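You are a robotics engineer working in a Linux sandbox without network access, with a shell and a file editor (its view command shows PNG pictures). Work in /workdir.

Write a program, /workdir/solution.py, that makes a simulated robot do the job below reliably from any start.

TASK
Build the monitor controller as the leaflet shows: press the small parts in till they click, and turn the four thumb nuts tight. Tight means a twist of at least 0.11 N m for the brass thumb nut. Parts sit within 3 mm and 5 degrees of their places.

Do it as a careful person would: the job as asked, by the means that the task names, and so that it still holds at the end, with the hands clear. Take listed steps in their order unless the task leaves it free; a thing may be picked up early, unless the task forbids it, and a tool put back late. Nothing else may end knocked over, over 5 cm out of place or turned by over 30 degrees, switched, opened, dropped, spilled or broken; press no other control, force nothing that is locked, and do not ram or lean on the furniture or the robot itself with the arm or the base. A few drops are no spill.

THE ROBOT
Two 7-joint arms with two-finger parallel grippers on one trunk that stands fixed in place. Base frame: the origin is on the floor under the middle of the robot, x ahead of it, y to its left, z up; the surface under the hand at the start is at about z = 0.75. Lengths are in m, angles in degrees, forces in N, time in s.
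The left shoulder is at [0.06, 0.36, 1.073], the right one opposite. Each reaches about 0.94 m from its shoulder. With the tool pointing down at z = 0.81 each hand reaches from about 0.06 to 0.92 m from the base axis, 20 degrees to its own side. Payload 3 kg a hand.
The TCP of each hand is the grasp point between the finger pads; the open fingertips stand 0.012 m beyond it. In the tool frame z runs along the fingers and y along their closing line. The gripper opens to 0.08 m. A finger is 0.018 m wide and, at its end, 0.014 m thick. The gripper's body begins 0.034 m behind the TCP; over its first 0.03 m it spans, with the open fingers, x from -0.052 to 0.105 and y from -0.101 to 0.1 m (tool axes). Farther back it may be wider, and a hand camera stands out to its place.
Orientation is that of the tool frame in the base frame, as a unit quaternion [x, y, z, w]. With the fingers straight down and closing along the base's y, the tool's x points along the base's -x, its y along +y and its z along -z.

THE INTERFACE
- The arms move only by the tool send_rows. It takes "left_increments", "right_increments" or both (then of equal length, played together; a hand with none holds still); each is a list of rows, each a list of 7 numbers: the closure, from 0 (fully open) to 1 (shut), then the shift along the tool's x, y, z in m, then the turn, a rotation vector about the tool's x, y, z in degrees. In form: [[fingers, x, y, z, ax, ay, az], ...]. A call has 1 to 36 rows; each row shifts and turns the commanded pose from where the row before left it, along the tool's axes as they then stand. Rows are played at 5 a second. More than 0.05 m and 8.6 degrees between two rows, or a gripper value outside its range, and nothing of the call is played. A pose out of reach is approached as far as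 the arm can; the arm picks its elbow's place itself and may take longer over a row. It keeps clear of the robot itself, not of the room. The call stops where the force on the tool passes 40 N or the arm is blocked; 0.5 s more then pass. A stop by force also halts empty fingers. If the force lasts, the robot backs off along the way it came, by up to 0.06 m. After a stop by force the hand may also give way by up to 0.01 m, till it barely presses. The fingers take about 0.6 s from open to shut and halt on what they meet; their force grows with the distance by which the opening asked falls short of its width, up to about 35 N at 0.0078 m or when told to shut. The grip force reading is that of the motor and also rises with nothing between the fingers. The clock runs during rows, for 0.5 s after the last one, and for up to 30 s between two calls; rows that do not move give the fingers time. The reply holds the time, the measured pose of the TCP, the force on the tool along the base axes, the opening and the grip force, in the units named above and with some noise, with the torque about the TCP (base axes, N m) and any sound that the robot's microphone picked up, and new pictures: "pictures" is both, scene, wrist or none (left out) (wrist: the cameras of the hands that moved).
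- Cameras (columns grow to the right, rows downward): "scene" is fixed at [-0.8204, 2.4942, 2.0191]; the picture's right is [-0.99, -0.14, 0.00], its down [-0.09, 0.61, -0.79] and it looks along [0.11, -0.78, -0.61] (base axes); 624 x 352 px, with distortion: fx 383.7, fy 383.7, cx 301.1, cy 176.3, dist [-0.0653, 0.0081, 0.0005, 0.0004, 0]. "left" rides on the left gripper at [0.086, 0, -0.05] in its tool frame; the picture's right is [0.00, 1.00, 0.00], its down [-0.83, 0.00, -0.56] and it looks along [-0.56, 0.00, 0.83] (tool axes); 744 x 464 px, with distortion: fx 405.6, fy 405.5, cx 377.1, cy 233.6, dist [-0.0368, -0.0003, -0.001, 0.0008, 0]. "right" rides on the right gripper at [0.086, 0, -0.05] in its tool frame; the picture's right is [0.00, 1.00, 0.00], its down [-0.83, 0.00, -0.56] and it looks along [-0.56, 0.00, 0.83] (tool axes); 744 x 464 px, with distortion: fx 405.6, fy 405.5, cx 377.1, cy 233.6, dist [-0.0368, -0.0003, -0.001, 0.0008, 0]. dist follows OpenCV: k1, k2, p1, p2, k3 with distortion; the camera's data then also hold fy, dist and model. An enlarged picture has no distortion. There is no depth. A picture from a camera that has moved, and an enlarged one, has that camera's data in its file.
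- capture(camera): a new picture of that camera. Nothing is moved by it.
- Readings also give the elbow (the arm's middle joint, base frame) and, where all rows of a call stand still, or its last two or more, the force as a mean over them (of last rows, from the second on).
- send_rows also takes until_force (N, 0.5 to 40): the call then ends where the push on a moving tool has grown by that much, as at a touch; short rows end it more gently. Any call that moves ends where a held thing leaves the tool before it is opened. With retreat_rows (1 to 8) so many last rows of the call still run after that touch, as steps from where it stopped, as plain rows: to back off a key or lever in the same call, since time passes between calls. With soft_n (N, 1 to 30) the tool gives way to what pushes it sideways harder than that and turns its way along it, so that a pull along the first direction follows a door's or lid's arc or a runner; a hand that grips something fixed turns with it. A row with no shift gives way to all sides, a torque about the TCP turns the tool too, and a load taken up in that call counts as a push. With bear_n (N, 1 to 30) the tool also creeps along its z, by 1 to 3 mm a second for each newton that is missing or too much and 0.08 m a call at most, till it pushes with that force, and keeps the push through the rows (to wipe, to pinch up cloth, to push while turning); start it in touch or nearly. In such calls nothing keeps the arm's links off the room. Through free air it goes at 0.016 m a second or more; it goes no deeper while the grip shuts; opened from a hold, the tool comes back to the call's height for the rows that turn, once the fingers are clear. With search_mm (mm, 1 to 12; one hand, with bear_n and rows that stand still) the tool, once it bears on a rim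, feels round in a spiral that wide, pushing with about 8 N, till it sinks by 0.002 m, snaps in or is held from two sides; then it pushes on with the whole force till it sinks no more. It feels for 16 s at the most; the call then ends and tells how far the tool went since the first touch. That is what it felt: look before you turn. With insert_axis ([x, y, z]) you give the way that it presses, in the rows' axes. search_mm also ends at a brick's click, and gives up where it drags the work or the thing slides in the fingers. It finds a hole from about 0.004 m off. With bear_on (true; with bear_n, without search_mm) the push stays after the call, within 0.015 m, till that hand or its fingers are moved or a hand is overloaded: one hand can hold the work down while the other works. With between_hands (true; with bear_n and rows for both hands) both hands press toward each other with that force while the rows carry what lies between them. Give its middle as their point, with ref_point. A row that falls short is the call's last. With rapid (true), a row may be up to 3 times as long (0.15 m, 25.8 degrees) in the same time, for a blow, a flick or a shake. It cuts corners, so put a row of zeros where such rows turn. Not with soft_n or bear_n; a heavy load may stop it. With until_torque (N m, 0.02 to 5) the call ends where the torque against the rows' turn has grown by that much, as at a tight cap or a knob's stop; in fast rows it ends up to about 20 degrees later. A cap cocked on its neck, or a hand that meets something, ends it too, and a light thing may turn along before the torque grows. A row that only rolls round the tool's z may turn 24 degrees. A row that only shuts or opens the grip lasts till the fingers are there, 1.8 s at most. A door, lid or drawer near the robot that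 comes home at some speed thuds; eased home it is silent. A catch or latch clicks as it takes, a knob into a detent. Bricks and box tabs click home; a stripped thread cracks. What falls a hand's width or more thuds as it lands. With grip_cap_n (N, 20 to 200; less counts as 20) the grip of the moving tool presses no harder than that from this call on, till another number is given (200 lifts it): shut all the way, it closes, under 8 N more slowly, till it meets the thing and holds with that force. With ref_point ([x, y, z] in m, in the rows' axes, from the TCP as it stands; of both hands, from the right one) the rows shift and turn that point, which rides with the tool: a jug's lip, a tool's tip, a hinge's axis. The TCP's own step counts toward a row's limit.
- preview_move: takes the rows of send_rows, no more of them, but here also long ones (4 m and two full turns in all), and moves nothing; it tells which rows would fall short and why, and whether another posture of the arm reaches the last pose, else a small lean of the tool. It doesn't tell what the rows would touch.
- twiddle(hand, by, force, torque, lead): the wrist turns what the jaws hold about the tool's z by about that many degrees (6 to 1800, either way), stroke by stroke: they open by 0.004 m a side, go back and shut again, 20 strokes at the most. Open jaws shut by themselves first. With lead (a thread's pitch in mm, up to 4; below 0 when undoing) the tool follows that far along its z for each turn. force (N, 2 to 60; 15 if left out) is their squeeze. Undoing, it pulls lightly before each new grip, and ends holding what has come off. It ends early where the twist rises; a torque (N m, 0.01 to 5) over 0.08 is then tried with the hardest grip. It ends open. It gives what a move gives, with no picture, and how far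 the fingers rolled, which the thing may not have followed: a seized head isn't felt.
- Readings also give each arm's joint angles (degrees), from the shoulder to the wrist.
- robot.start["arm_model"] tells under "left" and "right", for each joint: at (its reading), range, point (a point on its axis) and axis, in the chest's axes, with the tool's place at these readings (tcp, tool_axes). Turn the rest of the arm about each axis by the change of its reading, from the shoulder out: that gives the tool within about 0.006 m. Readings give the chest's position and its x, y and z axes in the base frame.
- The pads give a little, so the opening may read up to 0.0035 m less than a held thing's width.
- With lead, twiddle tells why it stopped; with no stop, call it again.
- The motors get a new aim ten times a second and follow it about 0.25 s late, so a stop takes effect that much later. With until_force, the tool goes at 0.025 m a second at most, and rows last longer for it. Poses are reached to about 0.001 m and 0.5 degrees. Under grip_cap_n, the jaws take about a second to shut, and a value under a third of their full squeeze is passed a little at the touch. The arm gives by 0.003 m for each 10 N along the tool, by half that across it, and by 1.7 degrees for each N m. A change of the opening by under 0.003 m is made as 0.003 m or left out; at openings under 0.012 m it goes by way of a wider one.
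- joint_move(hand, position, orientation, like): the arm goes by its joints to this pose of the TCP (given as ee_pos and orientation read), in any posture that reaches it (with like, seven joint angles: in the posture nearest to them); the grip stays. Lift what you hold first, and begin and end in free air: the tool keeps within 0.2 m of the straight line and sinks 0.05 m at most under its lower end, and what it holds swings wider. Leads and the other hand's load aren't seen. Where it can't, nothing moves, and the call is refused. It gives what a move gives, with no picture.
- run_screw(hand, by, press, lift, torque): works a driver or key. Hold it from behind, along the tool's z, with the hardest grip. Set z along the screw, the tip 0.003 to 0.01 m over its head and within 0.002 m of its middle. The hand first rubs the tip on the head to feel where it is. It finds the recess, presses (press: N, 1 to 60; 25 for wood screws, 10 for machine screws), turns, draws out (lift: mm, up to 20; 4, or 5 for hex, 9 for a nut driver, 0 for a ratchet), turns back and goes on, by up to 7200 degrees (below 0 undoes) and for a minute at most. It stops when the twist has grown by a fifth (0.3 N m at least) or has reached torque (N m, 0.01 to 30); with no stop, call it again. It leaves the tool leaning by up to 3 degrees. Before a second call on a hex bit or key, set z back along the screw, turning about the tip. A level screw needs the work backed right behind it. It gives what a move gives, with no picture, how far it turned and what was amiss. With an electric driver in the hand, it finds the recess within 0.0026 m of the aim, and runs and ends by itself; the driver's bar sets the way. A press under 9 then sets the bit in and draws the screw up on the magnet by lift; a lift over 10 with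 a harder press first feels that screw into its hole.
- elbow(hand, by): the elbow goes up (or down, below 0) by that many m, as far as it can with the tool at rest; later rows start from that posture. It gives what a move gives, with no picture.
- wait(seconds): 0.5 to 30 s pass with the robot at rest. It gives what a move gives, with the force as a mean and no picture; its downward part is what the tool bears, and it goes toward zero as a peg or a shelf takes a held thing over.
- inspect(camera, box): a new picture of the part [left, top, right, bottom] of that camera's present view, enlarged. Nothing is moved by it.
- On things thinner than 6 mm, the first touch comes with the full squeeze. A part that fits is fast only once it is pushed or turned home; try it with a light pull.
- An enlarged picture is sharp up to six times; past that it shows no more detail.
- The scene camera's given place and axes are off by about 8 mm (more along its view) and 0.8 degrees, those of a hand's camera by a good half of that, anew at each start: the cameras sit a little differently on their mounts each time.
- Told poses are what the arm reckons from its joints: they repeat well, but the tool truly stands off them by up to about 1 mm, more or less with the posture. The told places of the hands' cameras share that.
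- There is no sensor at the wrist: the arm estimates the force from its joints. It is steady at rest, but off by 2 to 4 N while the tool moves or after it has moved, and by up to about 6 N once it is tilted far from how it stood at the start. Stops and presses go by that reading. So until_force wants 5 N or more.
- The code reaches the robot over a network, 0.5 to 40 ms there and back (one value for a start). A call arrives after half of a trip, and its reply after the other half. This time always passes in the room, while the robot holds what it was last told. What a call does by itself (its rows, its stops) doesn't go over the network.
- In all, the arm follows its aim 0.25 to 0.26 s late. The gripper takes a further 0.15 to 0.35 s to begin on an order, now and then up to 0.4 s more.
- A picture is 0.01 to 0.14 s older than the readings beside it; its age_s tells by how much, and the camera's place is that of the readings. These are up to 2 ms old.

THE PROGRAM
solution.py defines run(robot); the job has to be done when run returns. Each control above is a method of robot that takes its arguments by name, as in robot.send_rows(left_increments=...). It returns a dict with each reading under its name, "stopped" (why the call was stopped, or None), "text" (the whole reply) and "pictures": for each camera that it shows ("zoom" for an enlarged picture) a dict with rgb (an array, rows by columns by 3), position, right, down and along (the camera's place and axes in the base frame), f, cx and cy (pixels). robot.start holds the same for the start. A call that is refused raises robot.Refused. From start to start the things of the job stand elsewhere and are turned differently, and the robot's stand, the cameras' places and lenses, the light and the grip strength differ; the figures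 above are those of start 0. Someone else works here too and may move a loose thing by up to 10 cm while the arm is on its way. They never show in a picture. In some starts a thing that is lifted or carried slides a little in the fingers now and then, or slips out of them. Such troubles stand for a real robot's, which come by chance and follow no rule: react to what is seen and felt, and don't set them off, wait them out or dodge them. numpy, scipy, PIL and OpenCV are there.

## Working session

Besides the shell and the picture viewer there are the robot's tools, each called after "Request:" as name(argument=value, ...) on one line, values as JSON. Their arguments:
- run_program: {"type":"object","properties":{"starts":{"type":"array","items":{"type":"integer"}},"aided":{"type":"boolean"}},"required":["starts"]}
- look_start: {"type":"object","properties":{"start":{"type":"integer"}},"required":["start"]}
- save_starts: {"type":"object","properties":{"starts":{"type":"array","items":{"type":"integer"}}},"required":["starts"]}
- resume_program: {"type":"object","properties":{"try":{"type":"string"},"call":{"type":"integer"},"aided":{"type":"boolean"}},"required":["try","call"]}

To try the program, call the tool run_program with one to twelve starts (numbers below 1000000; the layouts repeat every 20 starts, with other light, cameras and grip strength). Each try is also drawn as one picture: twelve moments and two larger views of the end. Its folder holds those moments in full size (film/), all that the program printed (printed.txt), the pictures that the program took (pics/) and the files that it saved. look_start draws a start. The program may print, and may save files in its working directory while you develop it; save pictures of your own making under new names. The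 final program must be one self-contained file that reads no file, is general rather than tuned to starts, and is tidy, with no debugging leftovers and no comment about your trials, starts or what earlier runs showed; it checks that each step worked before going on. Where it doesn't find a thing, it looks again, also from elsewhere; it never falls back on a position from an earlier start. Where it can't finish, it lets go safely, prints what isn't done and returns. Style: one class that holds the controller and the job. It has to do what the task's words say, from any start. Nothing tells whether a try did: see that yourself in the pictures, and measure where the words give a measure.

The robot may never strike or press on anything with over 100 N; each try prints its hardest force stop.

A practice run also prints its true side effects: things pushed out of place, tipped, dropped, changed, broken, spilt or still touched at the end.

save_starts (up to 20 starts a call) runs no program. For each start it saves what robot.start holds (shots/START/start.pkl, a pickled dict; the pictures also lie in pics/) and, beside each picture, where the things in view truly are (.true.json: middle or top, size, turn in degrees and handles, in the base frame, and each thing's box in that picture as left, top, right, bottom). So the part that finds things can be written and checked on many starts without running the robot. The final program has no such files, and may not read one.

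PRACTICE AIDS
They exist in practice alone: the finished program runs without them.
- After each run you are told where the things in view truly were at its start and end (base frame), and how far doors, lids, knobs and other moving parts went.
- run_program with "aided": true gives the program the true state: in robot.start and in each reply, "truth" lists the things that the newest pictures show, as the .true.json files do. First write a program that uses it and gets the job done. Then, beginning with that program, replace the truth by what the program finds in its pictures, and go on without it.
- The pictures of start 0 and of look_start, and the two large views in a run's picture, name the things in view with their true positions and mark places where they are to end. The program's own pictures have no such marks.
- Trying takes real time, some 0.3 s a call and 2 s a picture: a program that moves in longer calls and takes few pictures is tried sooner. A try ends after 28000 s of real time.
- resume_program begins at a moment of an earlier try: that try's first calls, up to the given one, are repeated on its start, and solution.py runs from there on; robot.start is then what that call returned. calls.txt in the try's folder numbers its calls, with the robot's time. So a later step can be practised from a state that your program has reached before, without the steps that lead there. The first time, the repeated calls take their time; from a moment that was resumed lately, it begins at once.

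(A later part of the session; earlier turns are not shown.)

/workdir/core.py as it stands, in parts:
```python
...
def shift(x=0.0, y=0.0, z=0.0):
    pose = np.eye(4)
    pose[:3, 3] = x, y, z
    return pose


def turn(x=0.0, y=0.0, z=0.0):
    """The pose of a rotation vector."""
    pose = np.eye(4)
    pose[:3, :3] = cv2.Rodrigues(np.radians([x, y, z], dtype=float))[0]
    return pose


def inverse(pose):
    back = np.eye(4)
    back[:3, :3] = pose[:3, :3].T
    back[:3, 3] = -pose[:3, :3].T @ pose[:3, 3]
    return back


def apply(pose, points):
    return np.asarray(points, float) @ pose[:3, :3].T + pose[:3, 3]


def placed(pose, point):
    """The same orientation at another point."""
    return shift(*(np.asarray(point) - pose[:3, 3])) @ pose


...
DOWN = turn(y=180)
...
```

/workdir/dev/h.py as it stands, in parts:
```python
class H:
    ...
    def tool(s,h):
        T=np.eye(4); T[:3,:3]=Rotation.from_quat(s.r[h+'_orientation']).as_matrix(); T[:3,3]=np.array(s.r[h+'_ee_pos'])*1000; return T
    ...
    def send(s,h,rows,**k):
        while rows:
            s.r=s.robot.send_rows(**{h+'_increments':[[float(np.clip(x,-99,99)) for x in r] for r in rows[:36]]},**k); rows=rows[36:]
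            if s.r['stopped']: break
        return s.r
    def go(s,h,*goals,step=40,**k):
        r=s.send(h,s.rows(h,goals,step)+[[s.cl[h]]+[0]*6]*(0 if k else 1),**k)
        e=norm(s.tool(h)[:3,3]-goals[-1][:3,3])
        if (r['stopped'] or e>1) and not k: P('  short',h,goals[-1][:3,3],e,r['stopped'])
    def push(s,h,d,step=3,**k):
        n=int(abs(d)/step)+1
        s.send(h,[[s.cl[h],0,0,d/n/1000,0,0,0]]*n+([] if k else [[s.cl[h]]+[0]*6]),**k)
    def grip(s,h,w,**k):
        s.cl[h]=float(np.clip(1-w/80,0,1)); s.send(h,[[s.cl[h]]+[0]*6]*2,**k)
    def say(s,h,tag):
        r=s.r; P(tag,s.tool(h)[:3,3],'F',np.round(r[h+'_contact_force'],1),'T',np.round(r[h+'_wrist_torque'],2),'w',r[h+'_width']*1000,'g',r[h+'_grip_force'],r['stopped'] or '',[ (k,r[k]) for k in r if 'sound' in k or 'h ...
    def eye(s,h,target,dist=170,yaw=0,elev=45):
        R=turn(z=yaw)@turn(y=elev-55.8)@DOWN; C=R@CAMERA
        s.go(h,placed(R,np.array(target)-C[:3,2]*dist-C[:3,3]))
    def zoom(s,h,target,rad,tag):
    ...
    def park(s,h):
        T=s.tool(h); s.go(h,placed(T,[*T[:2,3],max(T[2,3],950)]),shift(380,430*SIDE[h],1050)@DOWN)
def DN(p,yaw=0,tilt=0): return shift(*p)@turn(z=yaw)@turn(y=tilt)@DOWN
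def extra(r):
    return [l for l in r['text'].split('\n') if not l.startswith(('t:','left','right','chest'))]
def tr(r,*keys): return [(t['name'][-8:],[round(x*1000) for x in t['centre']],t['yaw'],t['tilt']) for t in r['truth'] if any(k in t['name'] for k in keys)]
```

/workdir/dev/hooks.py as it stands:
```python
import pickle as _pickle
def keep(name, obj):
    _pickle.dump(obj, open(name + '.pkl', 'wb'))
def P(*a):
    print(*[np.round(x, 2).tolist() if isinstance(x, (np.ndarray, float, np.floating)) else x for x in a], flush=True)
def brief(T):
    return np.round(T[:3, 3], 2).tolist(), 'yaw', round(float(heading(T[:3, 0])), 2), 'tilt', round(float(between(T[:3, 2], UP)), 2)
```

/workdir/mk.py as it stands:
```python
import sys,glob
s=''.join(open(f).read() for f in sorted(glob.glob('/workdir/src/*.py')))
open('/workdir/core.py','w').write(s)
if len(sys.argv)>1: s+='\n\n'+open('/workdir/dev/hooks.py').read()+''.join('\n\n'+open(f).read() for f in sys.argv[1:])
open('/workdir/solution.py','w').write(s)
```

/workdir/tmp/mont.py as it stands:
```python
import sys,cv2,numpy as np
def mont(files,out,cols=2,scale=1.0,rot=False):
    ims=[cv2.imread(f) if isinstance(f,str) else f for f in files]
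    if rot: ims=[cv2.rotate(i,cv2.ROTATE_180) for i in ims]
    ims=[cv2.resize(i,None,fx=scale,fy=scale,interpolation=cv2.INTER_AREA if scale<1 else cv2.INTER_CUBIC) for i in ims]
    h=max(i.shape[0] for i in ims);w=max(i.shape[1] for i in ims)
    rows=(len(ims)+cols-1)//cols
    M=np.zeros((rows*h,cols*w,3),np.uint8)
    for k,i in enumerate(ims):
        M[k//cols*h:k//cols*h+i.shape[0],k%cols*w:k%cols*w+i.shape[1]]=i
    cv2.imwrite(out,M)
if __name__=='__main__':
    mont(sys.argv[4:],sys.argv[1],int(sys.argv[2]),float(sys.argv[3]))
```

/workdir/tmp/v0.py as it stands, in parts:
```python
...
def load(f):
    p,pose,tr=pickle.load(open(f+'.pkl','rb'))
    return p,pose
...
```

Request:
resume_program(try="runs/013_start7", call=32, aided=true)

```text
start 7: the program ran to its end; ended at 81 s after 15 calls; force stops 0; side effects: ct sink is still touched; picture: runs/014_start7/film.png
truly, at the start (base frame, m): steel controller base middle [0.599, -0.001, 0.784], turned -90.0 degrees; green controller board middle [0.481, 0.002, 0.764], turned -115.0 degrees; white spacer middle [0.619, 0.417, 0.764], turned -129.0 degrees; white spacer middle [0.566, 0.426, 0.764], turned -112.0 degrees; white spacer middle [0.746, 0.258, 0.771], turned 70.0 degrees; white spacer middle [0.658, 0.138, 0.771], turned 43.0 degrees; clear cover middle [0.616, 0.26, 0.767], turned -90.0 degrees; black heat sink middle [0.486, 0.115, 0.766], turned 43.0 degrees; blue audio module middle [0.626, -0.124, 0.76], turned 161.0 degrees; orange fuse middle [0.731, 0.041, 0.76], turned 43.0 degrees; brass thumb nut middle [0.755, -0.154, 0.763], turned 131.0 degrees; brass thumb nut middle [0.535, -0.199, 0.763], turned 12.0 degrees; brass thumb nut middle [0.643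, -0.195, 0.763], turned -15.0 degrees; brass thumb nut middle [0.69, -0.266, 0.763], turned -117.0 degrees; blue kit board middle [0.598, 0.045, 0.758], turned -90.0 degrees
truly, at the end (base frame, m): steel controller base middle [0.592, -0.001, 0.784], turned -91.0 degrees; green controller board middle [0.591, -0.001, 0.779], turned -91.0 degrees; white spacer middle [0.658, 0.138, 0.771], turned 43.0 degrees; black heat sink middle [0.595, 0.011, 0.785], turned -1.0 degrees; red firmware module middle [0.499, -0.271, 0.76], turned -26.0 degrees; blue audio module middle [0.626, -0.124, 0.76], turned 161.0 degrees; orange fuse middle [0.731, 0.041, 0.76], turned 43.0 degrees; yellow voltage jumper middle [0.494, -0.185, 0.761], turned 29.0 degrees; brass thumb nut middle [0.535, -0.199, 0.763], turned 12.0 degrees; brass thumb nut middle [0.643, -0.195, 0.763], turned -15.0 degrees; blue kit board middle [0.598, 0.045, 0.758], turned -90.0 degrees; leaflet middle [0.89, 0.04, 0.883], turned -90.0 degrees
hover [594.1, 10.0, 803.4] F [-1.3, -0.7, -0.1] T [0.19, -0.07, 0.05] w 21.3 g 25.0  []
[('ler base', [592, -1, 784], -91.0, 0), ('eat sink', [593, 11, 792], -1.0, 0)]
touch [595.0, 10.4, 796.9] F [-0.1, -0.3, 0.9] T [0.17, 0.12, 0.21] w 21.3 g 25.6 stopped in row 12 (right hand): the force on the tool changed by as much as was asked; the commanded pose now lies on the row's line, as far along as the tool got []
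["stopped in row 12 (right hand): the force on the tool changed by as much as was asked; the commanded pose now lies on the row's line, as far along as the tool got"]
press [595.1, 10.4, 796.9] F [-0.1, 0.0, 2.9] T [0.15, 0.09, 0.2] w 21.3 g 25.7  []
[]
press [595.1, 10.5, 796.8] F [0.5, -1.2, 6.7] T [0.16, 0.1, 0.21] w 21.3 g 25.0  []
[]
press [595.3, 10.5, 796.8] F [-2.1, -2.0, 9.0] T [0.14, 0.15, 0.24] w 21.3 g 25.3  []
[]
press [595.3, 10.6, 796.8] F [-1.9, -2.9, 12.8] T [0.13, 0.13, 0.24] w 21.3 g 25.4  []
[]
press [595.3, 10.6, 796.7] F [-2.6, -3.5, 15.0] T [0.12, 0.15, 0.24] w 21.3 g 25.6  []
[]
press [595.4, 10.7, 796.6] F [-3.8, -4.6, 18.8] T [0.1, 0.15, 0.27] w 21.3 g 25.1  []
[]
press [595.6, 10.7, 796.1] F [-3.9, -5.1, 20.5] T [0.11, 0.18, 0.28] w 21.3 g 25.2  []
[]
[('ler base', [592, -1, 784], -91.0, 0), ('eat sink', [595, 11, 785], -1.0, 1)]
```

```bash
cd /workdir && python3 tmp/mont.py tmp/m.png 2 0.8 runs/014_start7/z0*.png; tail -3 runs/014_start7/calls.txt
cat > dev/t1.py <<'E'
def run(robot):
    s=H(robot); h='right'; o='left'
    T=s.tool(h); p=T[:3,3]-[0,0,20]
    s.push(h,-9); s.grip(h,30); s.push(h,-20,step=10); s.grip(h,0); s.say(h,'shut')
    s.push(h,25,step=2,until_force=6); s.say(h,'touch'); P(extra(s.r))
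    for f in (15,25,33):
        s.push(h,16,step=1,until_force=f); s.say(h,'press%d'%f); P(extra(s.r))
        s.push(h,-12,step=4); s.say(h,'back')
    s.send(h,[[1,0,0,0.0005,0,0,0]]*30); s.say(h,'plain'); P(extra(s.r))
    s.push(h,-30,step=10)
    r=s.zoom(o,p+[0,0,10],30,'heatin'); P(tr(r,'heat','base'))
E
python3 mk.py dev/h.py dev/t1.py
```

```text
45 80.5 s send_rows
46 80.6 s inspect
47 80.6 s inspect
```

View /workdir/tmp/m.png

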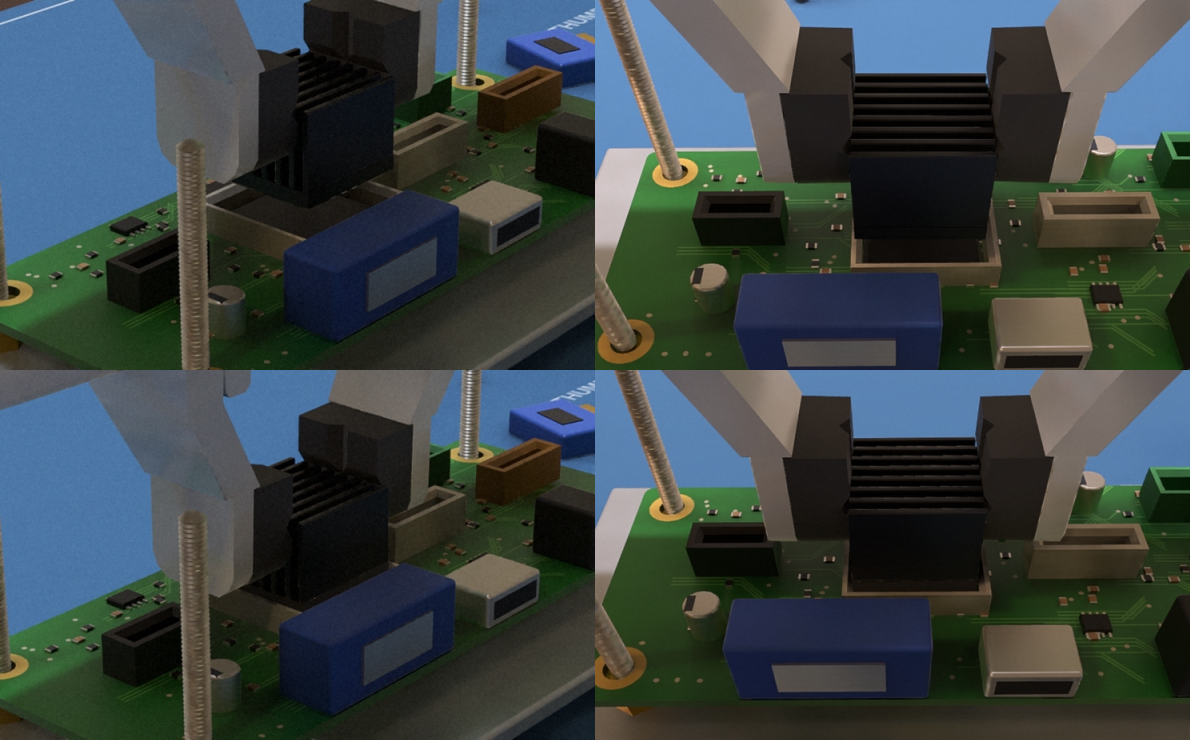

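Request:
resume_program(try="runs/014_start7", call=45, aided=true)

```text
start 7: the program ran to its end; ended at 112 s after 14 calls; force stops 0; side effects: none; picture: runs/015_start7/film.png
truly, at the start (base frame, m): steel controller base middle [0.599, -0.001, 0.784], turned -90.0 degrees; green controller board middle [0.481, 0.002, 0.764], turned -115.0 degrees; white spacer middle [0.619, 0.417, 0.764], turned -129.0 degrees; white spacer middle [0.566, 0.426, 0.764], turned -112.0 degrees; white spacer middle [0.746, 0.258, 0.771], turned 70.0 degrees; white spacer middle [0.658, 0.138, 0.771], turned 43.0 degrees; clear cover middle [0.616, 0.26, 0.767], turned -90.0 degrees; black heat sink middle [0.486, 0.115, 0.766], turned 43.0 degrees; blue audio module middle [0.626, -0.124, 0.76], turned 161.0 degrees; orange fuse middle [0.731, 0.041, 0.76], turned 43.0 degrees; brass thumb nut middle [0.755, -0.154, 0.763], turned 131.0 degrees; brass thumb nut middle [0.535, -0.199, 0.763], turned 12.0 degrees; brass thumb nut middle [0.643, -0.195, 0.763], turned -15.0 degrees; brass thumb nut middle [0.69, -0.266, 0.763], turned -117.0 degrees; blue kit board middle [0.598, 0.045, 0.758], turned -90.0 degrees
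truly, at the end (base frame, m): steel controller base middle [0.592, -0.001, 0.784], turned -91.0 degrees; green controller board middle [0.592, 0.0, 0.779], turned -91.0 degrees; white spacer middle [0.619, 0.417, 0.764], turned -129.0 degrees; white spacer middle [0.566, 0.426, 0.764], turned -112.0 degrees; white spacer middle [0.746, 0.258, 0.771], turned 70.0 degrees; white spacer middle [0.658, 0.138, 0.771], turned 43.0 degrees; clear cover middle [0.616, 0.26, 0.767], turned -90.0 degrees; black heat sink middle [0.595, 0.012, 0.785], turned -1.0 degrees; blue audio module middle [0.626, -0.124, 0.76], turned 161.0 degrees; orange fuse middle [0.731, 0.041, 0.76], turned 43.0 degrees; brass thumb nut middle [0.755, -0.154, 0.763], turned 131.0 degrees; blue kit board middle [0.598, 0.045, 0.758], turned -90.0 degrees; leaflet middle [0.89, 0.04, 0.883], turned -90.0 degrees
shut [594.6, 10.1, 815.2] F [-0.1, -0.6, -0.8] T [0.06, 0.2, -0.15] w 0.0 g 19.5  []
touch [594.6, 9.9, 806.2] F [-0.4, 0.0, 0.9] T [0.06, 0.22, 0.05] w 0.0 g 19.8 stopped in row 7 (right hand): the force on the tool changed by as much as was asked; the commanded pose now lies on the row's line, as far along as the tool got []
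["stopped in row 7 (right hand): the force on the tool changed by as much as was asked; the commanded pose now lies on the row's line, as far along as the tool got"]
press15 [595.4, 10.2, 806.1] F [-0.2, -0.7, 1.8] T [0.14, 0.29, -0.06] w 0.0 g 19.9 stopped in row 9 (right hand): the force on the tool changed by as much as was asked; the commanded pose now lies on the row's line, as far along as the tool got []
["stopped in row 9 (right hand): the force on the tool changed by as much as was asked; the commanded pose now lies on the row's line, as far along as the tool got"]
back [594.4, 10.5, 817.4] F [0.5, -0.6, 0.1] T [0.23, 0.15, -0.15] w 0.0 g 19.5  []
press25 [594.9, 10.2, 806.1] F [-0.7, -1.3, 7.2] T [0.01, 0.08, -0.01] w 0.0 g 19.9  []
[]
back [595.0, 10.2, 814.6] F [0.9, -0.4, -0.6] T [0.05, 0.16, -0.21] w 0.0 g 19.6  []
press33 [595.3, 10.7, 805.7] F [-3.6, -5.2, 14.8] T [0.21, 0.12, -0.07] w 0.0 g 19.5  []
[]
back [594.7, 10.6, 810.8] F [-1.1, -1.5, -1.0] T [0.26, 0.13, -0.13] w 0.0 g 19.7  []
plain [594.9, 10.8, 805.9] F [-7.5, -6.0, 21.7] T [0.0, 0.26, -0.02] w 0.0 g 19.6  []
[]
[('ler base', [592, -1, 784], -91.0, 0), ('eat sink', [595, 12, 785], -1.0, 0)]
```

```bash
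cd /workdir && cat > dev/t1.py <<'E'
def run(robot):
    s=H(robot); h='right'; o='left'
    T=s.tool(h); p=np.array([595,11,785])
    s.push(h,40,step=3,until_force=6); s.say(h,'touch')
    for i in range(9):
        s.push(h,2.0,step=3); s.say(h,'press'); P(extra(s.r))
    s.push(h,-30,step=10)
    r=s.zoom(o,p,20,'heatin'); P(tr(r,'heat','base'))
    s.grip(h,30); s.go(h,DN([595,11,800],-1)); s.grip(h,0); s.push(h,-10,step=2); s.say(h,'pull')
    r=s.zoom(o,p,20,'heatin'); P(tr(r,'heat','base','green'))
E
python3 mk.py dev/h.py dev/t1.py;  tail -3 runs/015_start7/calls.txt
```

```text
57 110.0 s send_rows
58 111.6 s send_rows
59 111.6 s inspect
```

Request:
resume_program(try="runs/015_start7", call=58, aided=true)

```text
start 7: the program ran to its end; ended at 130 s after 17 calls; force stops 0; side effects: ct sink is still touched; picture: runs/016_start7/film.png
truly, at the start (base frame, m): steel controller base middle [0.599, -0.001, 0.784], turned -90.0 degrees; green controller board middle [0.481, 0.002, 0.764], turned -115.0 degrees; white spacer middle [0.619, 0.417, 0.764], turned -129.0 degrees; white spacer middle [0.566, 0.426, 0.764], turned -112.0 degrees; white spacer middle [0.746, 0.258, 0.771], turned 70.0 degrees; white spacer middle [0.658, 0.138, 0.771], turned 43.0 degrees; clear cover middle [0.616, 0.26, 0.767], turned -90.0 degrees; black heat sink middle [0.486, 0.115, 0.766], turned 43.0 degrees; blue audio module middle [0.626, -0.124, 0.76], turned 161.0 degrees; orange fuse middle [0.731, 0.041, 0.76], turned 43.0 degrees; brass thumb nut middle [0.755, -0.154, 0.763], turned 131.0 degrees; brass thumb nut middle [0.535, -0.199, 0.763], turned 12.0 degrees; brass thumb nut middle [0.643, -0.195, 0.763], turned -15.0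 degrees; brass thumb nut middle [0.69, -0.266, 0.763], turned -117.0 degrees; blue kit board middle [0.598, 0.045, 0.758], turned -90.0 degrees
truly, at the end (base frame, m): steel controller base middle [0.592, -0.001, 0.784], turned -91.0 degrees; green controller board middle [0.593, 0.0, 0.789], turned -91.0 degrees; white spacer middle [0.658, 0.138, 0.771], turned 43.0 degrees; clear cover middle [0.616, 0.26, 0.767], turned -90.0 degrees; black heat sink middle [0.596, 0.012, 0.795], turned -1.0 degrees; red firmware module middle [0.499, -0.271, 0.76], turned -26.0 degrees; blue audio module middle [0.626, -0.124, 0.76], turned 161.0 degrees; orange fuse middle [0.731, 0.041, 0.76], turned 43.0 degrees; yellow voltage jumper middle [0.494, -0.185, 0.761], turned 29.0 degrees; brass thumb nut middle [0.535, -0.199, 0.763], turned 12.0 degrees; brass thumb nut middle [0.643, -0.195, 0.763], turned -15.0 degrees; brass thumb nut middle [0.69, -0.266, 0.763], turned -117.0 degrees; blue kit board middle [0.598, 0.045, 0.758], turned -90.0 degrees; leaflet middle [0.89, 0.04, 0.883], turned -90.0 degrees
touch [594.6, 10.4, 805.9] F [-2.8, -0.9, 1.1] T [0.11, -0.18, 0.04] w 0.0 g 19.5 stopped in row 9 (right hand): the force on the tool changed by as much as was asked; the commanded pose now lies on the row's line, as far along as the tool got []
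press [594.8, 10.5, 805.8] F [-3.6, -1.8, 4.7] T [0.1, -0.15, 0.05] w 0.0 g 19.7  []
[]
press [594.8, 10.5, 805.7] F [-5.2, -3.3, 9.3] T [0.08, -0.11, 0.06] w 0.0 g 19.1  []
[]
press [594.8, 10.5, 805.7] F [-6.7, -4.6, 13.4] T [0.05, -0.07, 0.07] w 0.0 g 19.2  []
[]
press [594.9, 10.6, 805.6] F [-8.2, -5.6, 17.5] T [0.02, -0.04, 0.08] w 0.0 g 19.1  []
[]
press [594.9, 10.6, 805.6] F [-9.6, -6.8, 21.8] T [0.0, 0.0, 0.09] w 0.0 g 19.5  []
[]
press [595.0, 10.6, 805.4] F [-10.8, -8.1, 25.9] T [-0.02, 0.01, 0.07] w 0.0 g 19.4  []
[]
press [595.0, 10.6, 804.9] F [-9.8, -8.2, 27.6] T [-0.05, 0.34, 0.06] w 0.0 g 19.6  [('heard', 'snap')]
['heard: snap']
press [595.0, 10.7, 804.9] F [-11.4, -9.4, 31.9] T [-0.07, 0.36, 0.05] w 0.0 g 19.1  []
[]
press [595.1, 10.7, 804.9] F [-12.9, -10.7, 36.1] T [-0.07, 0.39, 0.06] w 0.0 g 19.8  []
[]
[('ler base', [592, -1, 784], -91.0, 0), ('eat sink', [595, 12, 784], -1.0, 0)]
  short right [595.0, 11.0, 800.0] 1.17 None
pull [594.6, 10.8, 809.5] F [-0.9, 0.7, -2.7] T [0.04, 0.0, -0.08] w 20.8 g 27.7  []
[('ler base', [592, -1, 784], -91.0, 0), ('er board', [593, 0, 789], -91.0, 0), ('eat sink', [596, 12, 795], -1.0, 0)]
```

```bash
cd /workdir && tail -8 runs/016_start7/calls.txt | tr '\n' ';'
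cat > dev/t1.py <<'E'
def frame(x,z,p):
    T=np.eye(4); T[:3,0]=x; T[:3,2]=z; T[:3,1]=np.cross(z,x); T[:3,3]=p; return T
def run(robot):
    s=H(robot); A='right'; B='left'
    s.park(B)
    part=shift(626,-124,760)@turn(z=161)@turn(x=90)@shift(0,0,-11)
    gA=frame([0,0,-1],[0,-1,0],[0,9,4])
    G=part@gA
    s.grip(A,32); s.go(A,placed(s.tool(A),[595,11,900]),G@shift(0,0,-100)); s.go(A,G@shift(0,0,-15)); s.go(A,G); s.say(A,'down')
    s.grip(A,0,grip_cap_n=25); s.say(A,'grip'); s.zoom(A,apply(part,[0,0,11]),22,'agrip')
    s.go(A,G@shift(0,0,-120)); s.zoom(A,apply(s.tool(A)@inverse(gA),[0,0,11]),22,'alift')
    HA=turn(z=90)@turn(y=-45)@DOWN; Hp=placed(HA@inverse(gA),[500,0,980]); HA=Hp@gA
    s.go(A,HA); s.say(A,'held')
    HB=turn(x=-45)@DOWN; HB=placed(HB,apply(Hp,[0,0,26.7])); P(np.round(inverse(Hp)@HB,2))
    s.grip(B,16); s.go(B,HB@shift(0,0,-90)); s.go(B,HB@shift(0,0,-20)); c=apply(Hp,[0,0,11])
    s.zoom(B,c,25,'bsee'); s.zoom(A,c,25,'asee')
    s.go(B,HB); s.say(B,'at'); s.zoom(B,c,25,'bat'); s.zoom(A,c,25,'aat')
    s.grip(B,0,grip_cap_n=200); s.say(B,'grip'); s.say(A,'A')
    s.grip(A,34); s.say(B,'rel'); s.zoom(B,c,22,'brel'); s.zoom(A,c,22,'arel')
    s.go(A,HA@shift(0,0,-40)); r=s.zoom(A,c,22,'aback'); P(tr(r,'audio'))
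E
python3 mk.py dev/h.py dev/t1.py
```

```text
68 122.4 s send_rows;69 123.9 s send_rows;70 124.0 s inspect;71 125.5 s send_rows;72 126.5 s send_rows;73 127.8 s send_rows;74 129.8 s send_rows;75 129.8 s inspect;
```

Request:
resume_program(try="runs/016_start7", call=69, aided=true)

```text
start 7: the program ran to its end; ended at 149 s after 24 calls; force stops 2, the hardest at 40 N; side effects: ct audio is still touched; picture: runs/017_start7/film.png
truly, at the start (base frame, m): steel controller base middle [0.599, -0.001, 0.784], turned -90.0 degrees; green controller board middle [0.481, 0.002, 0.764], turned -115.0 degrees; white spacer middle [0.619, 0.417, 0.764], turned -129.0 degrees; white spacer middle [0.566, 0.426, 0.764], turned -112.0 degrees; white spacer middle [0.746, 0.258, 0.771], turned 70.0 degrees; white spacer middle [0.658, 0.138, 0.771], turned 43.0 degrees; clear cover middle [0.616, 0.26, 0.767], turned -90.0 degrees; black heat sink middle [0.486, 0.115, 0.766], turned 43.0 degrees; blue audio module middle [0.626, -0.124, 0.76], turned 161.0 degrees; orange fuse middle [0.731, 0.041, 0.76], turned 43.0 degrees; brass thumb nut middle [0.755, -0.154, 0.763], turned 131.0 degrees; brass thumb nut middle [0.535, -0.199, 0.763], turned 12.0 degrees; brass thumb nut middle [0.643, -0.195, 0.763], turned -15.0 degrees; brass thumb nut middle [0.69, -0.266, 0.763], turned -117.0 degrees; blue kit board middle [0.598, 0.045, 0.758], turned -90.0 degrees
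truly, at the end (base frame, m): steel controller base middle [0.592, -0.001, 0.784], turned -91.0 degrees; green controller board middle [0.592, 0.0, 0.779], turned -91.0 degrees; white spacer middle [0.619, 0.417, 0.764], turned -129.0 degrees; white spacer middle [0.566, 0.426, 0.764], turned -112.0 degrees; white spacer middle [0.746, 0.258, 0.771], turned 70.0 degrees; white spacer middle [0.658, 0.138, 0.771], turned 43.0 degrees; clear cover middle [0.616, 0.26, 0.767], turned -90.0 degrees; black heat sink middle [0.595, 0.012, 0.784], turned -1.0 degrees; red firmware module middle [0.499, -0.271, 0.76], turned -26.0 degrees; blue audio module middle [0.499, 0.007, 0.987], turned -180.0 degrees; orange fuse middle [0.731, 0.041, 0.76], turned 43.0 degrees; yellow voltage jumper middle [0.494, -0.185, 0.761], turned 29.0 degrees; brass thumb nut middle [0.535, -0.199, 0.763], turned 12.0 degrees; brass thumb nut middle [0.643, -0.195, 0.763], turned -15.0 degrees; brass thumb nut middle [0.69, -0.266, 0.763], turned -117.0 degrees; blue kit board middle [0.598, 0.045, 0.758], turned -90.0 degrees
  short left [380.0, 430.0, 1050.0] 1.24 None
  short right [623.72, -130.62, 769.0] 1.51 stopped in row 2 (right hand): the force on the tool passed its limit at 40 N (the readings are from after the stop); the commanded pose is now the measured one
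down [622.3, -130.6, 769.5] F [-1.8, -0.4, 0.1] T [0.24, -0.06, 0.08] w 32.0 g 0.0 stopped in row 2 (right hand): the force on the tool passed its limit at 40 N (the readings are from after the stop); the commanded pose is now the measured one []
grip [622.3, -130.6, 769.6] F [-1.9, -1.9, 0.9] T [0.39, -0.08, 0.09] w 20.0 g 22.0  []
held [500.0, -4.1, 989.6] F [-2.3, -0.8, 1.3] T [0.08, 0.05, -0.34] w 20.0 g 22.1  []
[[1.0, 0.0, -0.0, 0.0], [0.0, -1.0, 0.0, 0.0], [-0.0, 0.0, -1.0, 26.7], [0.0, 0.0, 0.0, 1.0]]
at [500.0, 18.7, 999.0] F [-1.3, 4.0, 0.7] T [-0.35, -0.12, 0.19] w 16.1 g 0.0  []
grip [500.1, 19.2, 998.6] F [0.1, 5.6, 0.3] T [-0.29, -0.07, 0.13] w 4.9 g 41.5  []
A [500.2, -4.7, 990.1] F [-1.5, -1.7, 3.2] T [-0.02, -0.05, -0.26] w 20.0 g 21.6  []
rel [500.1, 18.8, 999.0] F [-0.1, 3.4, -0.1] T [-0.33, -0.08, 0.09] w 4.9 g 41.7  []
  short right [500.0, -31.82, 1017.48] 24.83 stopped in row 2 (right hand): the force on the tool passed its limit at 40 N (the readings are from after the stop); the commanded pose is now the measured one
[('o module', [499, 7, 987], -180.0, 44)]
```

```bash
cd /workdir && python3 tmp/mont.py tmp/m.png 3 0.66 runs/017_start7/z0*.png; cat runs/017_start7/calls.txt | tail -25 | tr '\n' ';'
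```

```text
69 123.9 s send_rows;70 126.6 s send_rows;71 128.2 s send_rows;72 131.5 s send_rows;73 132.8 s send_rows;74 133.9 s send_rows;75 135.4 s send_rows;76 135.4 s inspect;77 136.8 s send_rows;78 136.8 s inspect;79 139.0 s send_rows;80 140.6 s send_rows;81 143.3 s send_rows;82 144.4 s send_rows;83 144.5 s inspect;84 144.5 s inspect;85 145.5 s send_rows;86 145.5 s inspect;87 145.6 s inspect;88 146.9 s send_rows;89 148.3 s send_rows;90 148.3 s inspect;91 148.4 s inspect;92 149.3 s send_rows;93 149.3 s inspect;
```

View /workdir/tmp/m.png

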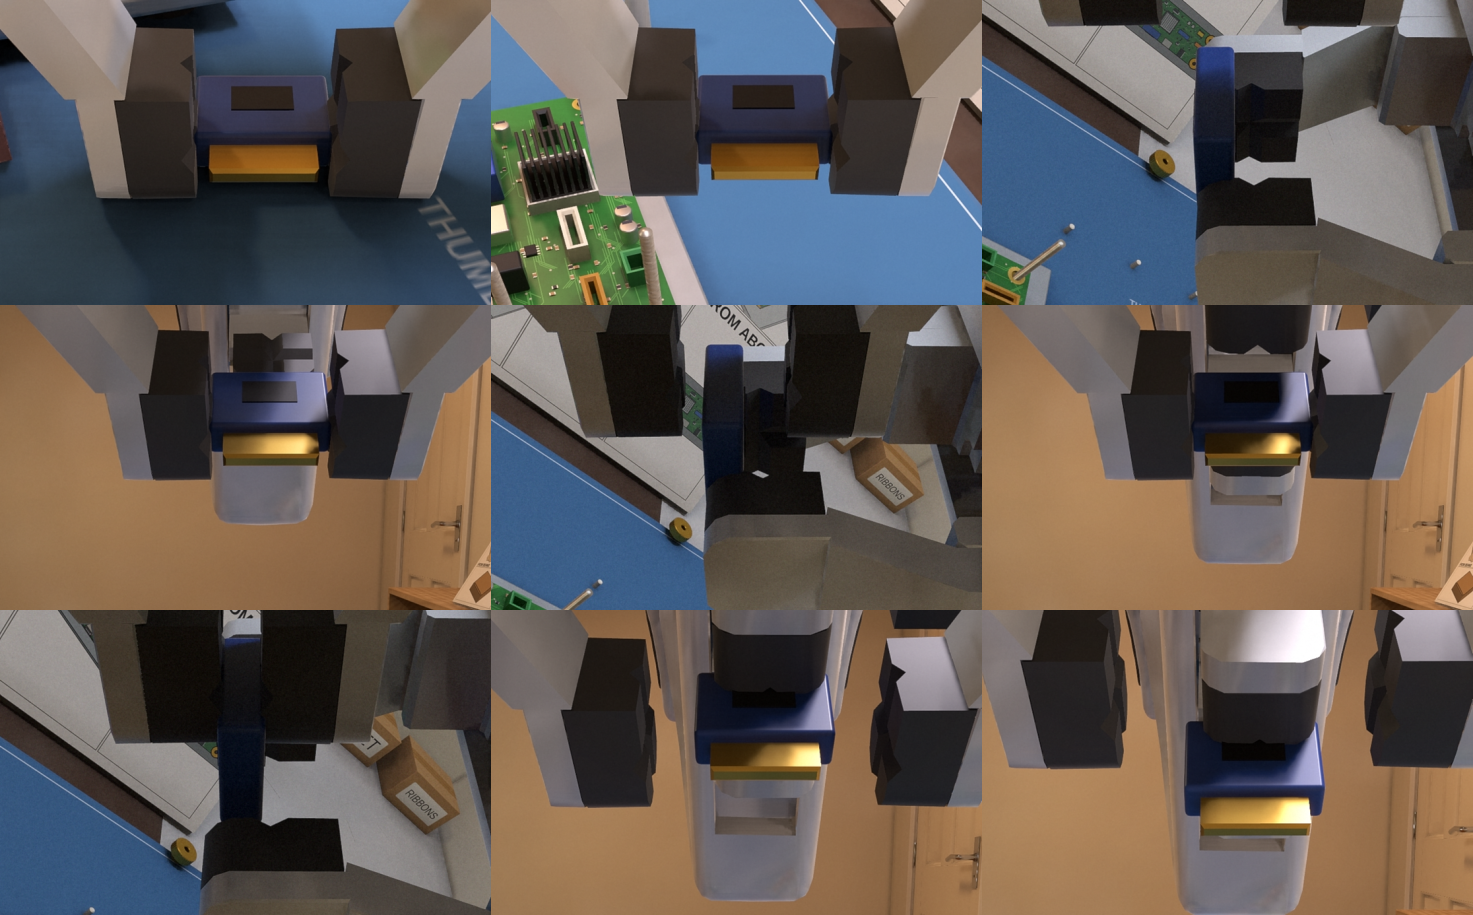

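```bash
cd /workdir && cat > dev/t1.py <<'E'
def run(robot):
    s=H(robot); A='right'; B='left'
    s.go(A,s.tool(A)@shift(8,0,-15),step=4); s.say(A,'a1'); s.go(A,s.tool(A)@shift(30,0,-60),step=15); s.say(A,'a2')
    s.grip(A,80); s.park(A)
    pcb=shift(592,-0.3,773.6)@turn(z=-91); p=apply(pcb,[20,3,7]); G=DN(p+[0,0,26.7],-91)
    s.go(B,G@shift(0,0,-100)); s.go(B,G@shift(0,0,-15),step=20); s.go(B,G@shift(0,0,-4),step=4); s.say(B,'hover')
    s.eye(A,p,300,yaw=10,elev=28)
    r=s.zoom(A,p+[0,0,8],22,'a'); P(tr(r,'audio','green','base')); s.zoom(B,p+[0,0,8],22,'b')
    for dx,dy in ((0,0),(1,0),(-1,0),(2,0),(-2,0),(0,1),(0,-1),(0,2),(0,-2)):
        s.go(B,G@shift(dx,dy,-9),step=4); s.go(B,G@shift(dx,dy,-3),step=4); a=inverse(G)@s.tool(B)
        s.push(B,12,step=1.5,until_force=7); b=inverse(G)@s.tool(B); P(dx,dy,a[:3,3],b[:3,3],s.r['left_contact_force'],s.r.get('heard'))
        s.push(B,-b[2,3]-4,step=3)
    r=s.zoom(A,p+[0,0,8],22,'a'); P(tr(r,'audio','green','base'))
E
python3 mk.py dev/h.py dev/t1.py
```

```text
(no output)
```

Request:
resume_program(try="runs/017_start7", call=89, aided=true)

```text
start 7: the program ran to its end; ended at 214 s after 47 calls; force stops 1, the hardest at 40 N; side effects: ct audio is still touched; pressed on wallx- with the arm or base; picture: runs/018_start7/film.png
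truly, at the start (base frame, m): steel controller base middle [0.599, -0.001, 0.784], turned -90.0 degrees; green controller board middle [0.481, 0.002, 0.764], turned -115.0 degrees; white spacer middle [0.619, 0.417, 0.764], turned -129.0 degrees; white spacer middle [0.566, 0.426, 0.764], turned -112.0 degrees; white spacer middle [0.746, 0.258, 0.771], turned 70.0 degrees; white spacer middle [0.658, 0.138, 0.771], turned 43.0 degrees; clear cover middle [0.616, 0.26, 0.767], turned -90.0 degrees; black heat sink middle [0.486, 0.115, 0.766], turned 43.0 degrees; blue audio module middle [0.626, -0.124, 0.76], turned 161.0 degrees; orange fuse middle [0.731, 0.041, 0.76], turned 43.0 degrees; brass thumb nut middle [0.755, -0.154, 0.763], turned 131.0 degrees; brass thumb nut middle [0.535, -0.199, 0.763], turned 12.0 degrees; brass thumb nut middle [0.643, -0.195, 0.763], turned -15.0 degrees; brass thumb nut middle [0.69, -0.266, 0.763], turned -117.0 degrees; blue kit board middle [0.598, 0.045, 0.758], turned -90.0 degrees
truly, at the end (base frame, m): steel controller base middle [0.592, -0.001, 0.784], turned -91.0 degrees; green controller board middle [0.592, 0.0, 0.779], turned -91.0 degrees; white spacer middle [0.619, 0.417, 0.764], turned -129.0 degrees; white spacer middle [0.566, 0.426, 0.764], turned -112.0 degrees; white spacer middle [0.658, 0.138, 0.771], turned 43.0 degrees; clear cover middle [0.616, 0.26, 0.767], turned -90.0 degrees; black heat sink middle [0.595, 0.012, 0.784], turned -1.0 degrees; red firmware module middle [0.499, -0.271, 0.76], turned -26.0 degrees; blue audio module middle [0.539, -0.019, 0.919], turned 138.0 degrees; orange fuse middle [0.731, 0.041, 0.76], turned 43.0 degrees; yellow voltage jumper middle [0.494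, -0.185, 0.761], turned 29.0 degrees; brass thumb nut middle [0.535, -0.199, 0.763], turned 12.0 degrees; brass thumb nut middle [0.643, -0.195, 0.763], turned -15.0 degrees; brass thumb nut middle [0.69, -0.266, 0.763], turned -117.0 degrees; blue kit board middle [0.598, 0.045, 0.758], turned -90.0 degrees; leaflet middle [0.89, 0.04, 0.883], turned -90.0 degrees
-18.35, 816.3] 173.62 stopped in row 1 (right hand): the arm was blocked (hand on the other arm); the commanded pose is now the measured one
  short left [594.69, -18.35, 810.3] 174.44 stopped in row 5 (right hand): the arm was blocked (hand on the other arm); the commanded pose is now the measured one
2 0 [24.84, -69.39, -161.4] [24.16, -68.18, -161.0] [-2.0, 6.1, 2.2] None
  short left [594.62, -22.35, 816.3] 159.49 stopped in row 8 (right hand): the arm was blocked (hand on the other arm); the commanded pose is now the measured one
  short left [594.62, -22.35, 810.3] 164.62 stopped in row 1 (right hand): the arm was blocked (hand on the other arm); the commanded pose is now the measured one
-2 0 [23.07, -62.06, -153.4] [22.57, -62.15, -152.2] [-0.7, 4.2, 3.9] None
  short left [595.65, -20.37, 816.3] 153.93 stopped in row 5 (right hand): the arm was blocked (hand on the other arm); the commanded pose is now the measured one
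  short left [595.65, -20.37, 810.3] 159.33 stopped in row 1 (right hand): the arm was blocked (hand on the other arm); the commanded pose is now the measured one
0 1 [20.93, -58.52, -149.3] [20.63, -58.82, -148.3] [-1.8, 3.7, 3.9] None
  short left [593.65, -20.33, 816.3] 152.7 stopped in row 1 (right hand): the arm was blocked (hand on the other arm); the commanded pose is now the measured one
  short left [593.65, -20.33, 810.3] 158.13 stopped in row 2 (right hand): the arm was blocked (hand on the other arm); the commanded pose is now the measured one
0 -1 [20.9, -60.02, -148.2] [20.2, -60.41, -146.9] [-1.9, 4.1, 2.6] None
  short left [596.65, -20.38, 816.3] 148.94 stopped in row 2 (right hand): the arm was blocked (hand on the other arm); the commanded pose is now the measured one
  short left [596.65, -20.38, 810.3] 149.7 stopped in row 5 (right hand): the arm was blocked (hand on the other arm); the commanded pose is now the measured one
0 2 [17.96, -56.77, -139.5] [17.87, -56.47, -139.6] [-1.9, 3.8, -0.3] None
  short left [592.65, -20.31, 816.3] 137.32 stopped in row 4 (right hand): the arm was blocked (hand on the other arm); the commanded pose is now the measured one
  short left [592.65, -20.31, 810.3] 138.49 stopped in row 4 (right hand): the arm was blocked (hand on the other arm); the commanded pose is now the measured one
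0 -2 [16.85, -51.85, -131.1] [15.44, -52.03, -129.8] [-3.5, 2.0, 1.1] None
[('ler base', [592, -1, 784], -91.0, 0), ('er board', [592, 0, 779], -91.0, 0), ('o module', [539, -19, 919], 138.0, 41)]
```

```bash
cd /workdir && head -12 runs/018_start7/printed.txt | cut -c1-260; ls runs/018_start7/film | head -20
```

```text
  short right [500.19, -19.86, 994.15] 6.48 stopped in row 6 (right hand): the arm was blocked (forearm on something outside); the commanded pose is now the measured one
a1 [496.6, -14.5, 993.6] F [-2.3, 1.4, 1.6] T [0.01, -0.09, -0.07] w 34.1 g 0.0 stopped in row 6 (right hand): the arm was blocked (forearm on something outside); the commanded pose is now the measured one []
  short right [496.97, -78.14, 1014.81] 59.25 stopped in row 3 (right hand): the arm was blocked (forearm on something outside); the commanded pose is now the measured one
a2 [496.4, -21.7, 996.8] F [-1.1, 0.7, 1.1] T [0.07, 0.11, -0.19] w 34.1 g 0.1 stopped in row 3 (right hand): the arm was blocked (forearm on something outside); the commanded pose is now the measured one []
  short right [380.0, -430.0, 1050.0] 427.54 stopped in row 3 (right hand): the arm was blocked; the commanded pose is now the measured one
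  short left [594.65, -20.35, 907.3] 124.2 stopped in row 4 (right hand): the arm was blocked (hand on the other arm); the commanded pose is now the measured one
  short left [594.65, -20.35, 822.3] 192.71 stopped in row 1 (right hand): the arm was blocked (hand on the other arm); the commanded pose is now the measured one
  short left [594.65, -20.35, 811.3] 203.11 stopped in row 1 (right hand): the arm was blocked (hand on the other arm); the commanded pose is now the measured one
hover [512.9, 19.1, 993.0] F [-1.5, 3.2, 3.1] T [-0.36, -0.22, -0.11] w 4.9 g 42.2 stopped in row 1 (right hand): the arm was blocked (hand on the other arm); the commanded pose is now the measured one []
  short right [431.67, -49.09, 917.32] 101.0 stopped in row 2 (right hand): the arm was blocked (hand on the other arm); the commanded pose is now the measured one
[('ler base', [592, -1, 784], -91.0, 0), ('er board', [592, 0, 779], -91.0, 0), ('o module', [514, 8, 980], 172.0, 42)]
  short left [594.65, -20.35, 816.3] 198.18 stopped in row 1 (right hand): the arm was blocked (hand on the other arm); the commanded pose is now the measured one
00_122s.png
01_132s.png
02_139s.png
03_139s.png
04_147s.png
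05_160s.png
06_171s.png
07_181s.png
08_192s.png
09_192s.png
10_203s.png
11_214s.png
```

View /workdir/runs/018_start7/film.png

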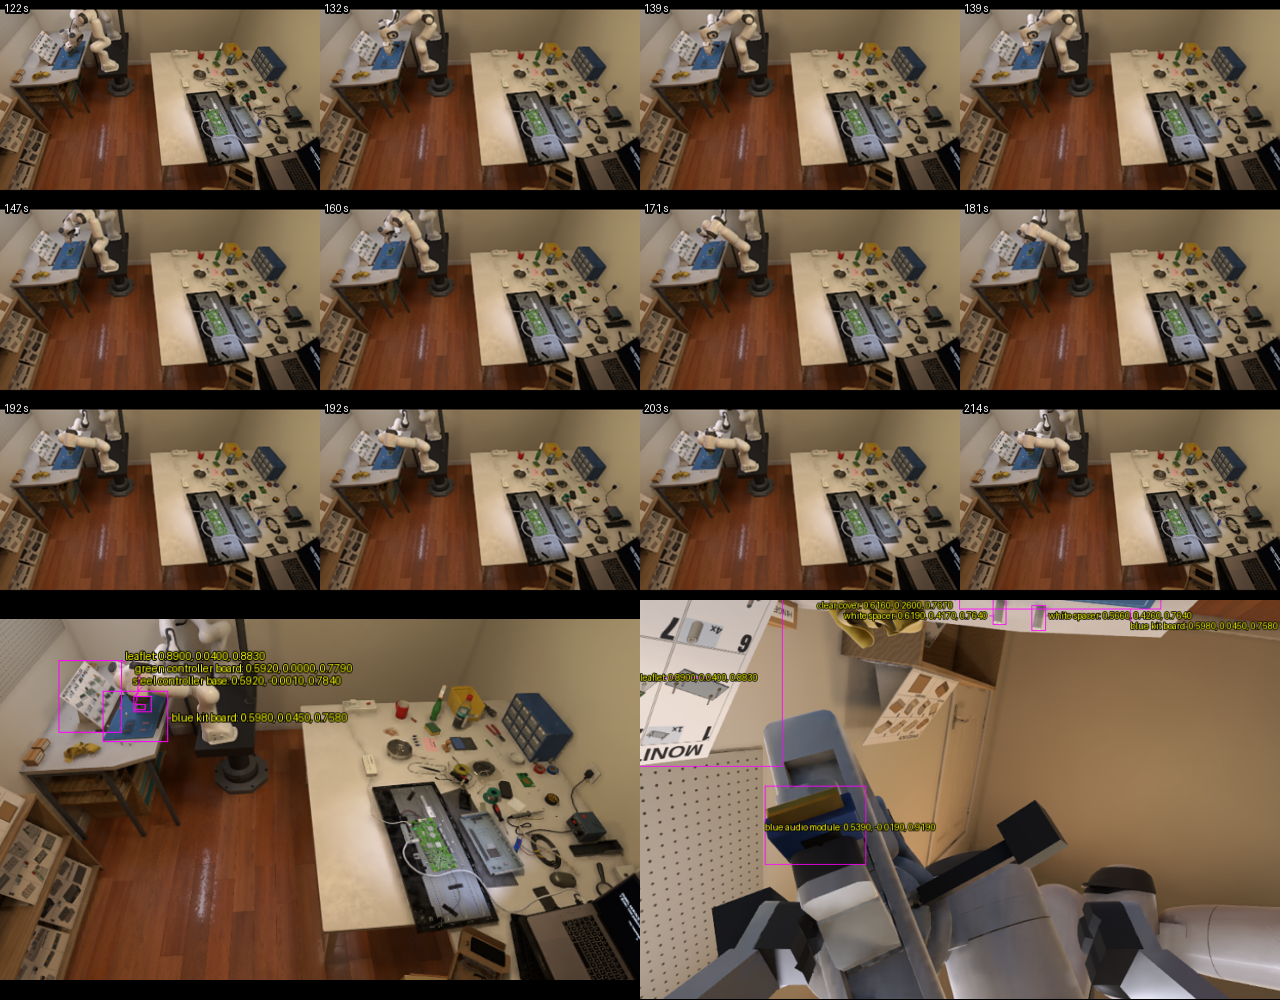

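```bash
cd /workdir && python3 - <<'E'
import cv2,json,pickle,numpy as np
ims=[]
for s in (7,4):
    im=cv2.imread(f'shots/{s}/pics/000_scene.png'); ims.append(cv2.resize(im[:200,60:380],None,fx=2.3,fy=2.3,interpolation=cv2.INTER_CUBIC))
cv2.imwrite('tmp/m.png',np.hstack(ims))
for s in range(20):
    st=pickle.load(open(f'shots/{s}/start.pkl','rb')); p=st['pictures']['scene']; print(s,np.round(p['position'],3),np.round(p['along'],3), st['right_elbow'])
print(json.dumps(st['arm_model']['right'],default=lambda a:np.round(a,4).tolist()))
E
```

```text
0 [-0.82   2.494  2.019] [ 0.113 -0.781 -0.614] [0.21, -0.3249, 1.3611]
1 [-0.789  1.879  2.233] [ 0.177 -0.469 -0.865] [0.0651, -0.3479, 1.399]
2 [-0.617  2.402  2.199] [ 0.082 -0.717 -0.692] [0.189, -0.3329, 1.372]
3 [-0.739  2.243  1.886] [ 0.13  -0.692 -0.71 ] [0.1969, -0.3041, 1.3641]
4 [-0.412  2.089  2.006] [-0.019 -0.706 -0.708] [0.0736, -0.3471, 1.3991]
5 [-0.384  2.271  1.912] [-0.094 -0.757 -0.647] [0.1609, -0.338, 1.3831]
6 [-0.319  2.228  2.041] [-0.109 -0.699 -0.707] [0.215, -0.3, 1.3539]
7 [-0.404  2.094  2.148] [-0.051 -0.638 -0.768] [0.159, -0.3429, 1.384]
8 [-0.539  2.136  2.015] [-0.051 -0.701 -0.711] [0.1179, -0.344, 1.3941]
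9 [-0.721  2.403  2.134] [ 0.152 -0.719 -0.678] [0.1418, -0.332, 1.3879]
10 [-0.693  2.436  2.239] [ 0.145 -0.687 -0.712] [0.095, -0.338, 1.397]
11 [-0.342  2.068  2.236] [-0.071 -0.62  -0.782] [0.146, -0.3339, 1.387]
12 [-0.553  2.147  2.1  ] [ 0.046 -0.63  -0.775] [0.111, -0.3311, 1.394]
13 [-0.623  2.158  1.99 ] [ 0.062 -0.68  -0.73 ] [0.1459, -0.332, 1.387]
14 [-0.807  2.32   2.336] [ 0.135 -0.644 -0.753] [0.1911, -0.335, 1.3711]
15 [-0.846  2.342  2.247] [ 0.199 -0.663 -0.722] [0.1382, -0.3369, 1.389]
16 [-0.266  2.245  2.011] [-0.09  -0.715 -0.693] [0.1219, -0.333, 1.393]
17 [-0.427  2.229  1.958] [-0.042 -0.727 -0.685] [0.1331, -0.3481, 1.391]
18 [-0.797  2.153  2.008] [ 0.141 -0.641 -0.754] [0.208, -0.3241, 1.3619]
19 [-0.781  2.038  2.003] [ 0.155 -0.633 -0.758] [0.106, -0.3469, 1.3959]
{"at": [5.51, -6.39, 5.64, 124.96, 0.69, 61.38, 10.71], "range": [[-164.0, 164.0], [-99.0, 99.0], [-164.0, 164.0], [6.0, 174.0], [-164.0, 164.0], [-33.0, 179.0], [-209.0, 119.0]], "point": [[0.06, -0.36, 0.0], [0.06, -0.36, 0.0], [0.025, -0.3634, 0.314], [0.1054, -0.3475, 0.3232], [0.4752, -0.276, 0.2118], [0.4752, -0.276, 0.2118], [0.5617, -0.2596, 0.1048]], "axis": [[0.0, 0.0, 1.0], [-0.0961, 0.9954, 0.0], [-0.1108, -0.0107, 0.9938], [-0.1929, 0.9812, -0.0109], [0.8625, 0.1642, -0.4787], [-0.1872, 0.9823, -0.0003], [0.0003, -0.0003, -1.0]], "slides": [false, false, false, false, false, false, false], "tcp": [0.5617, -0.2596, 0.0048], "tool_axes": [[-1.0, -0.0013, -0.0003], [-0.0013, 1.0, -0.0003], [0.0003, -0.0003, -1.0]]}
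```

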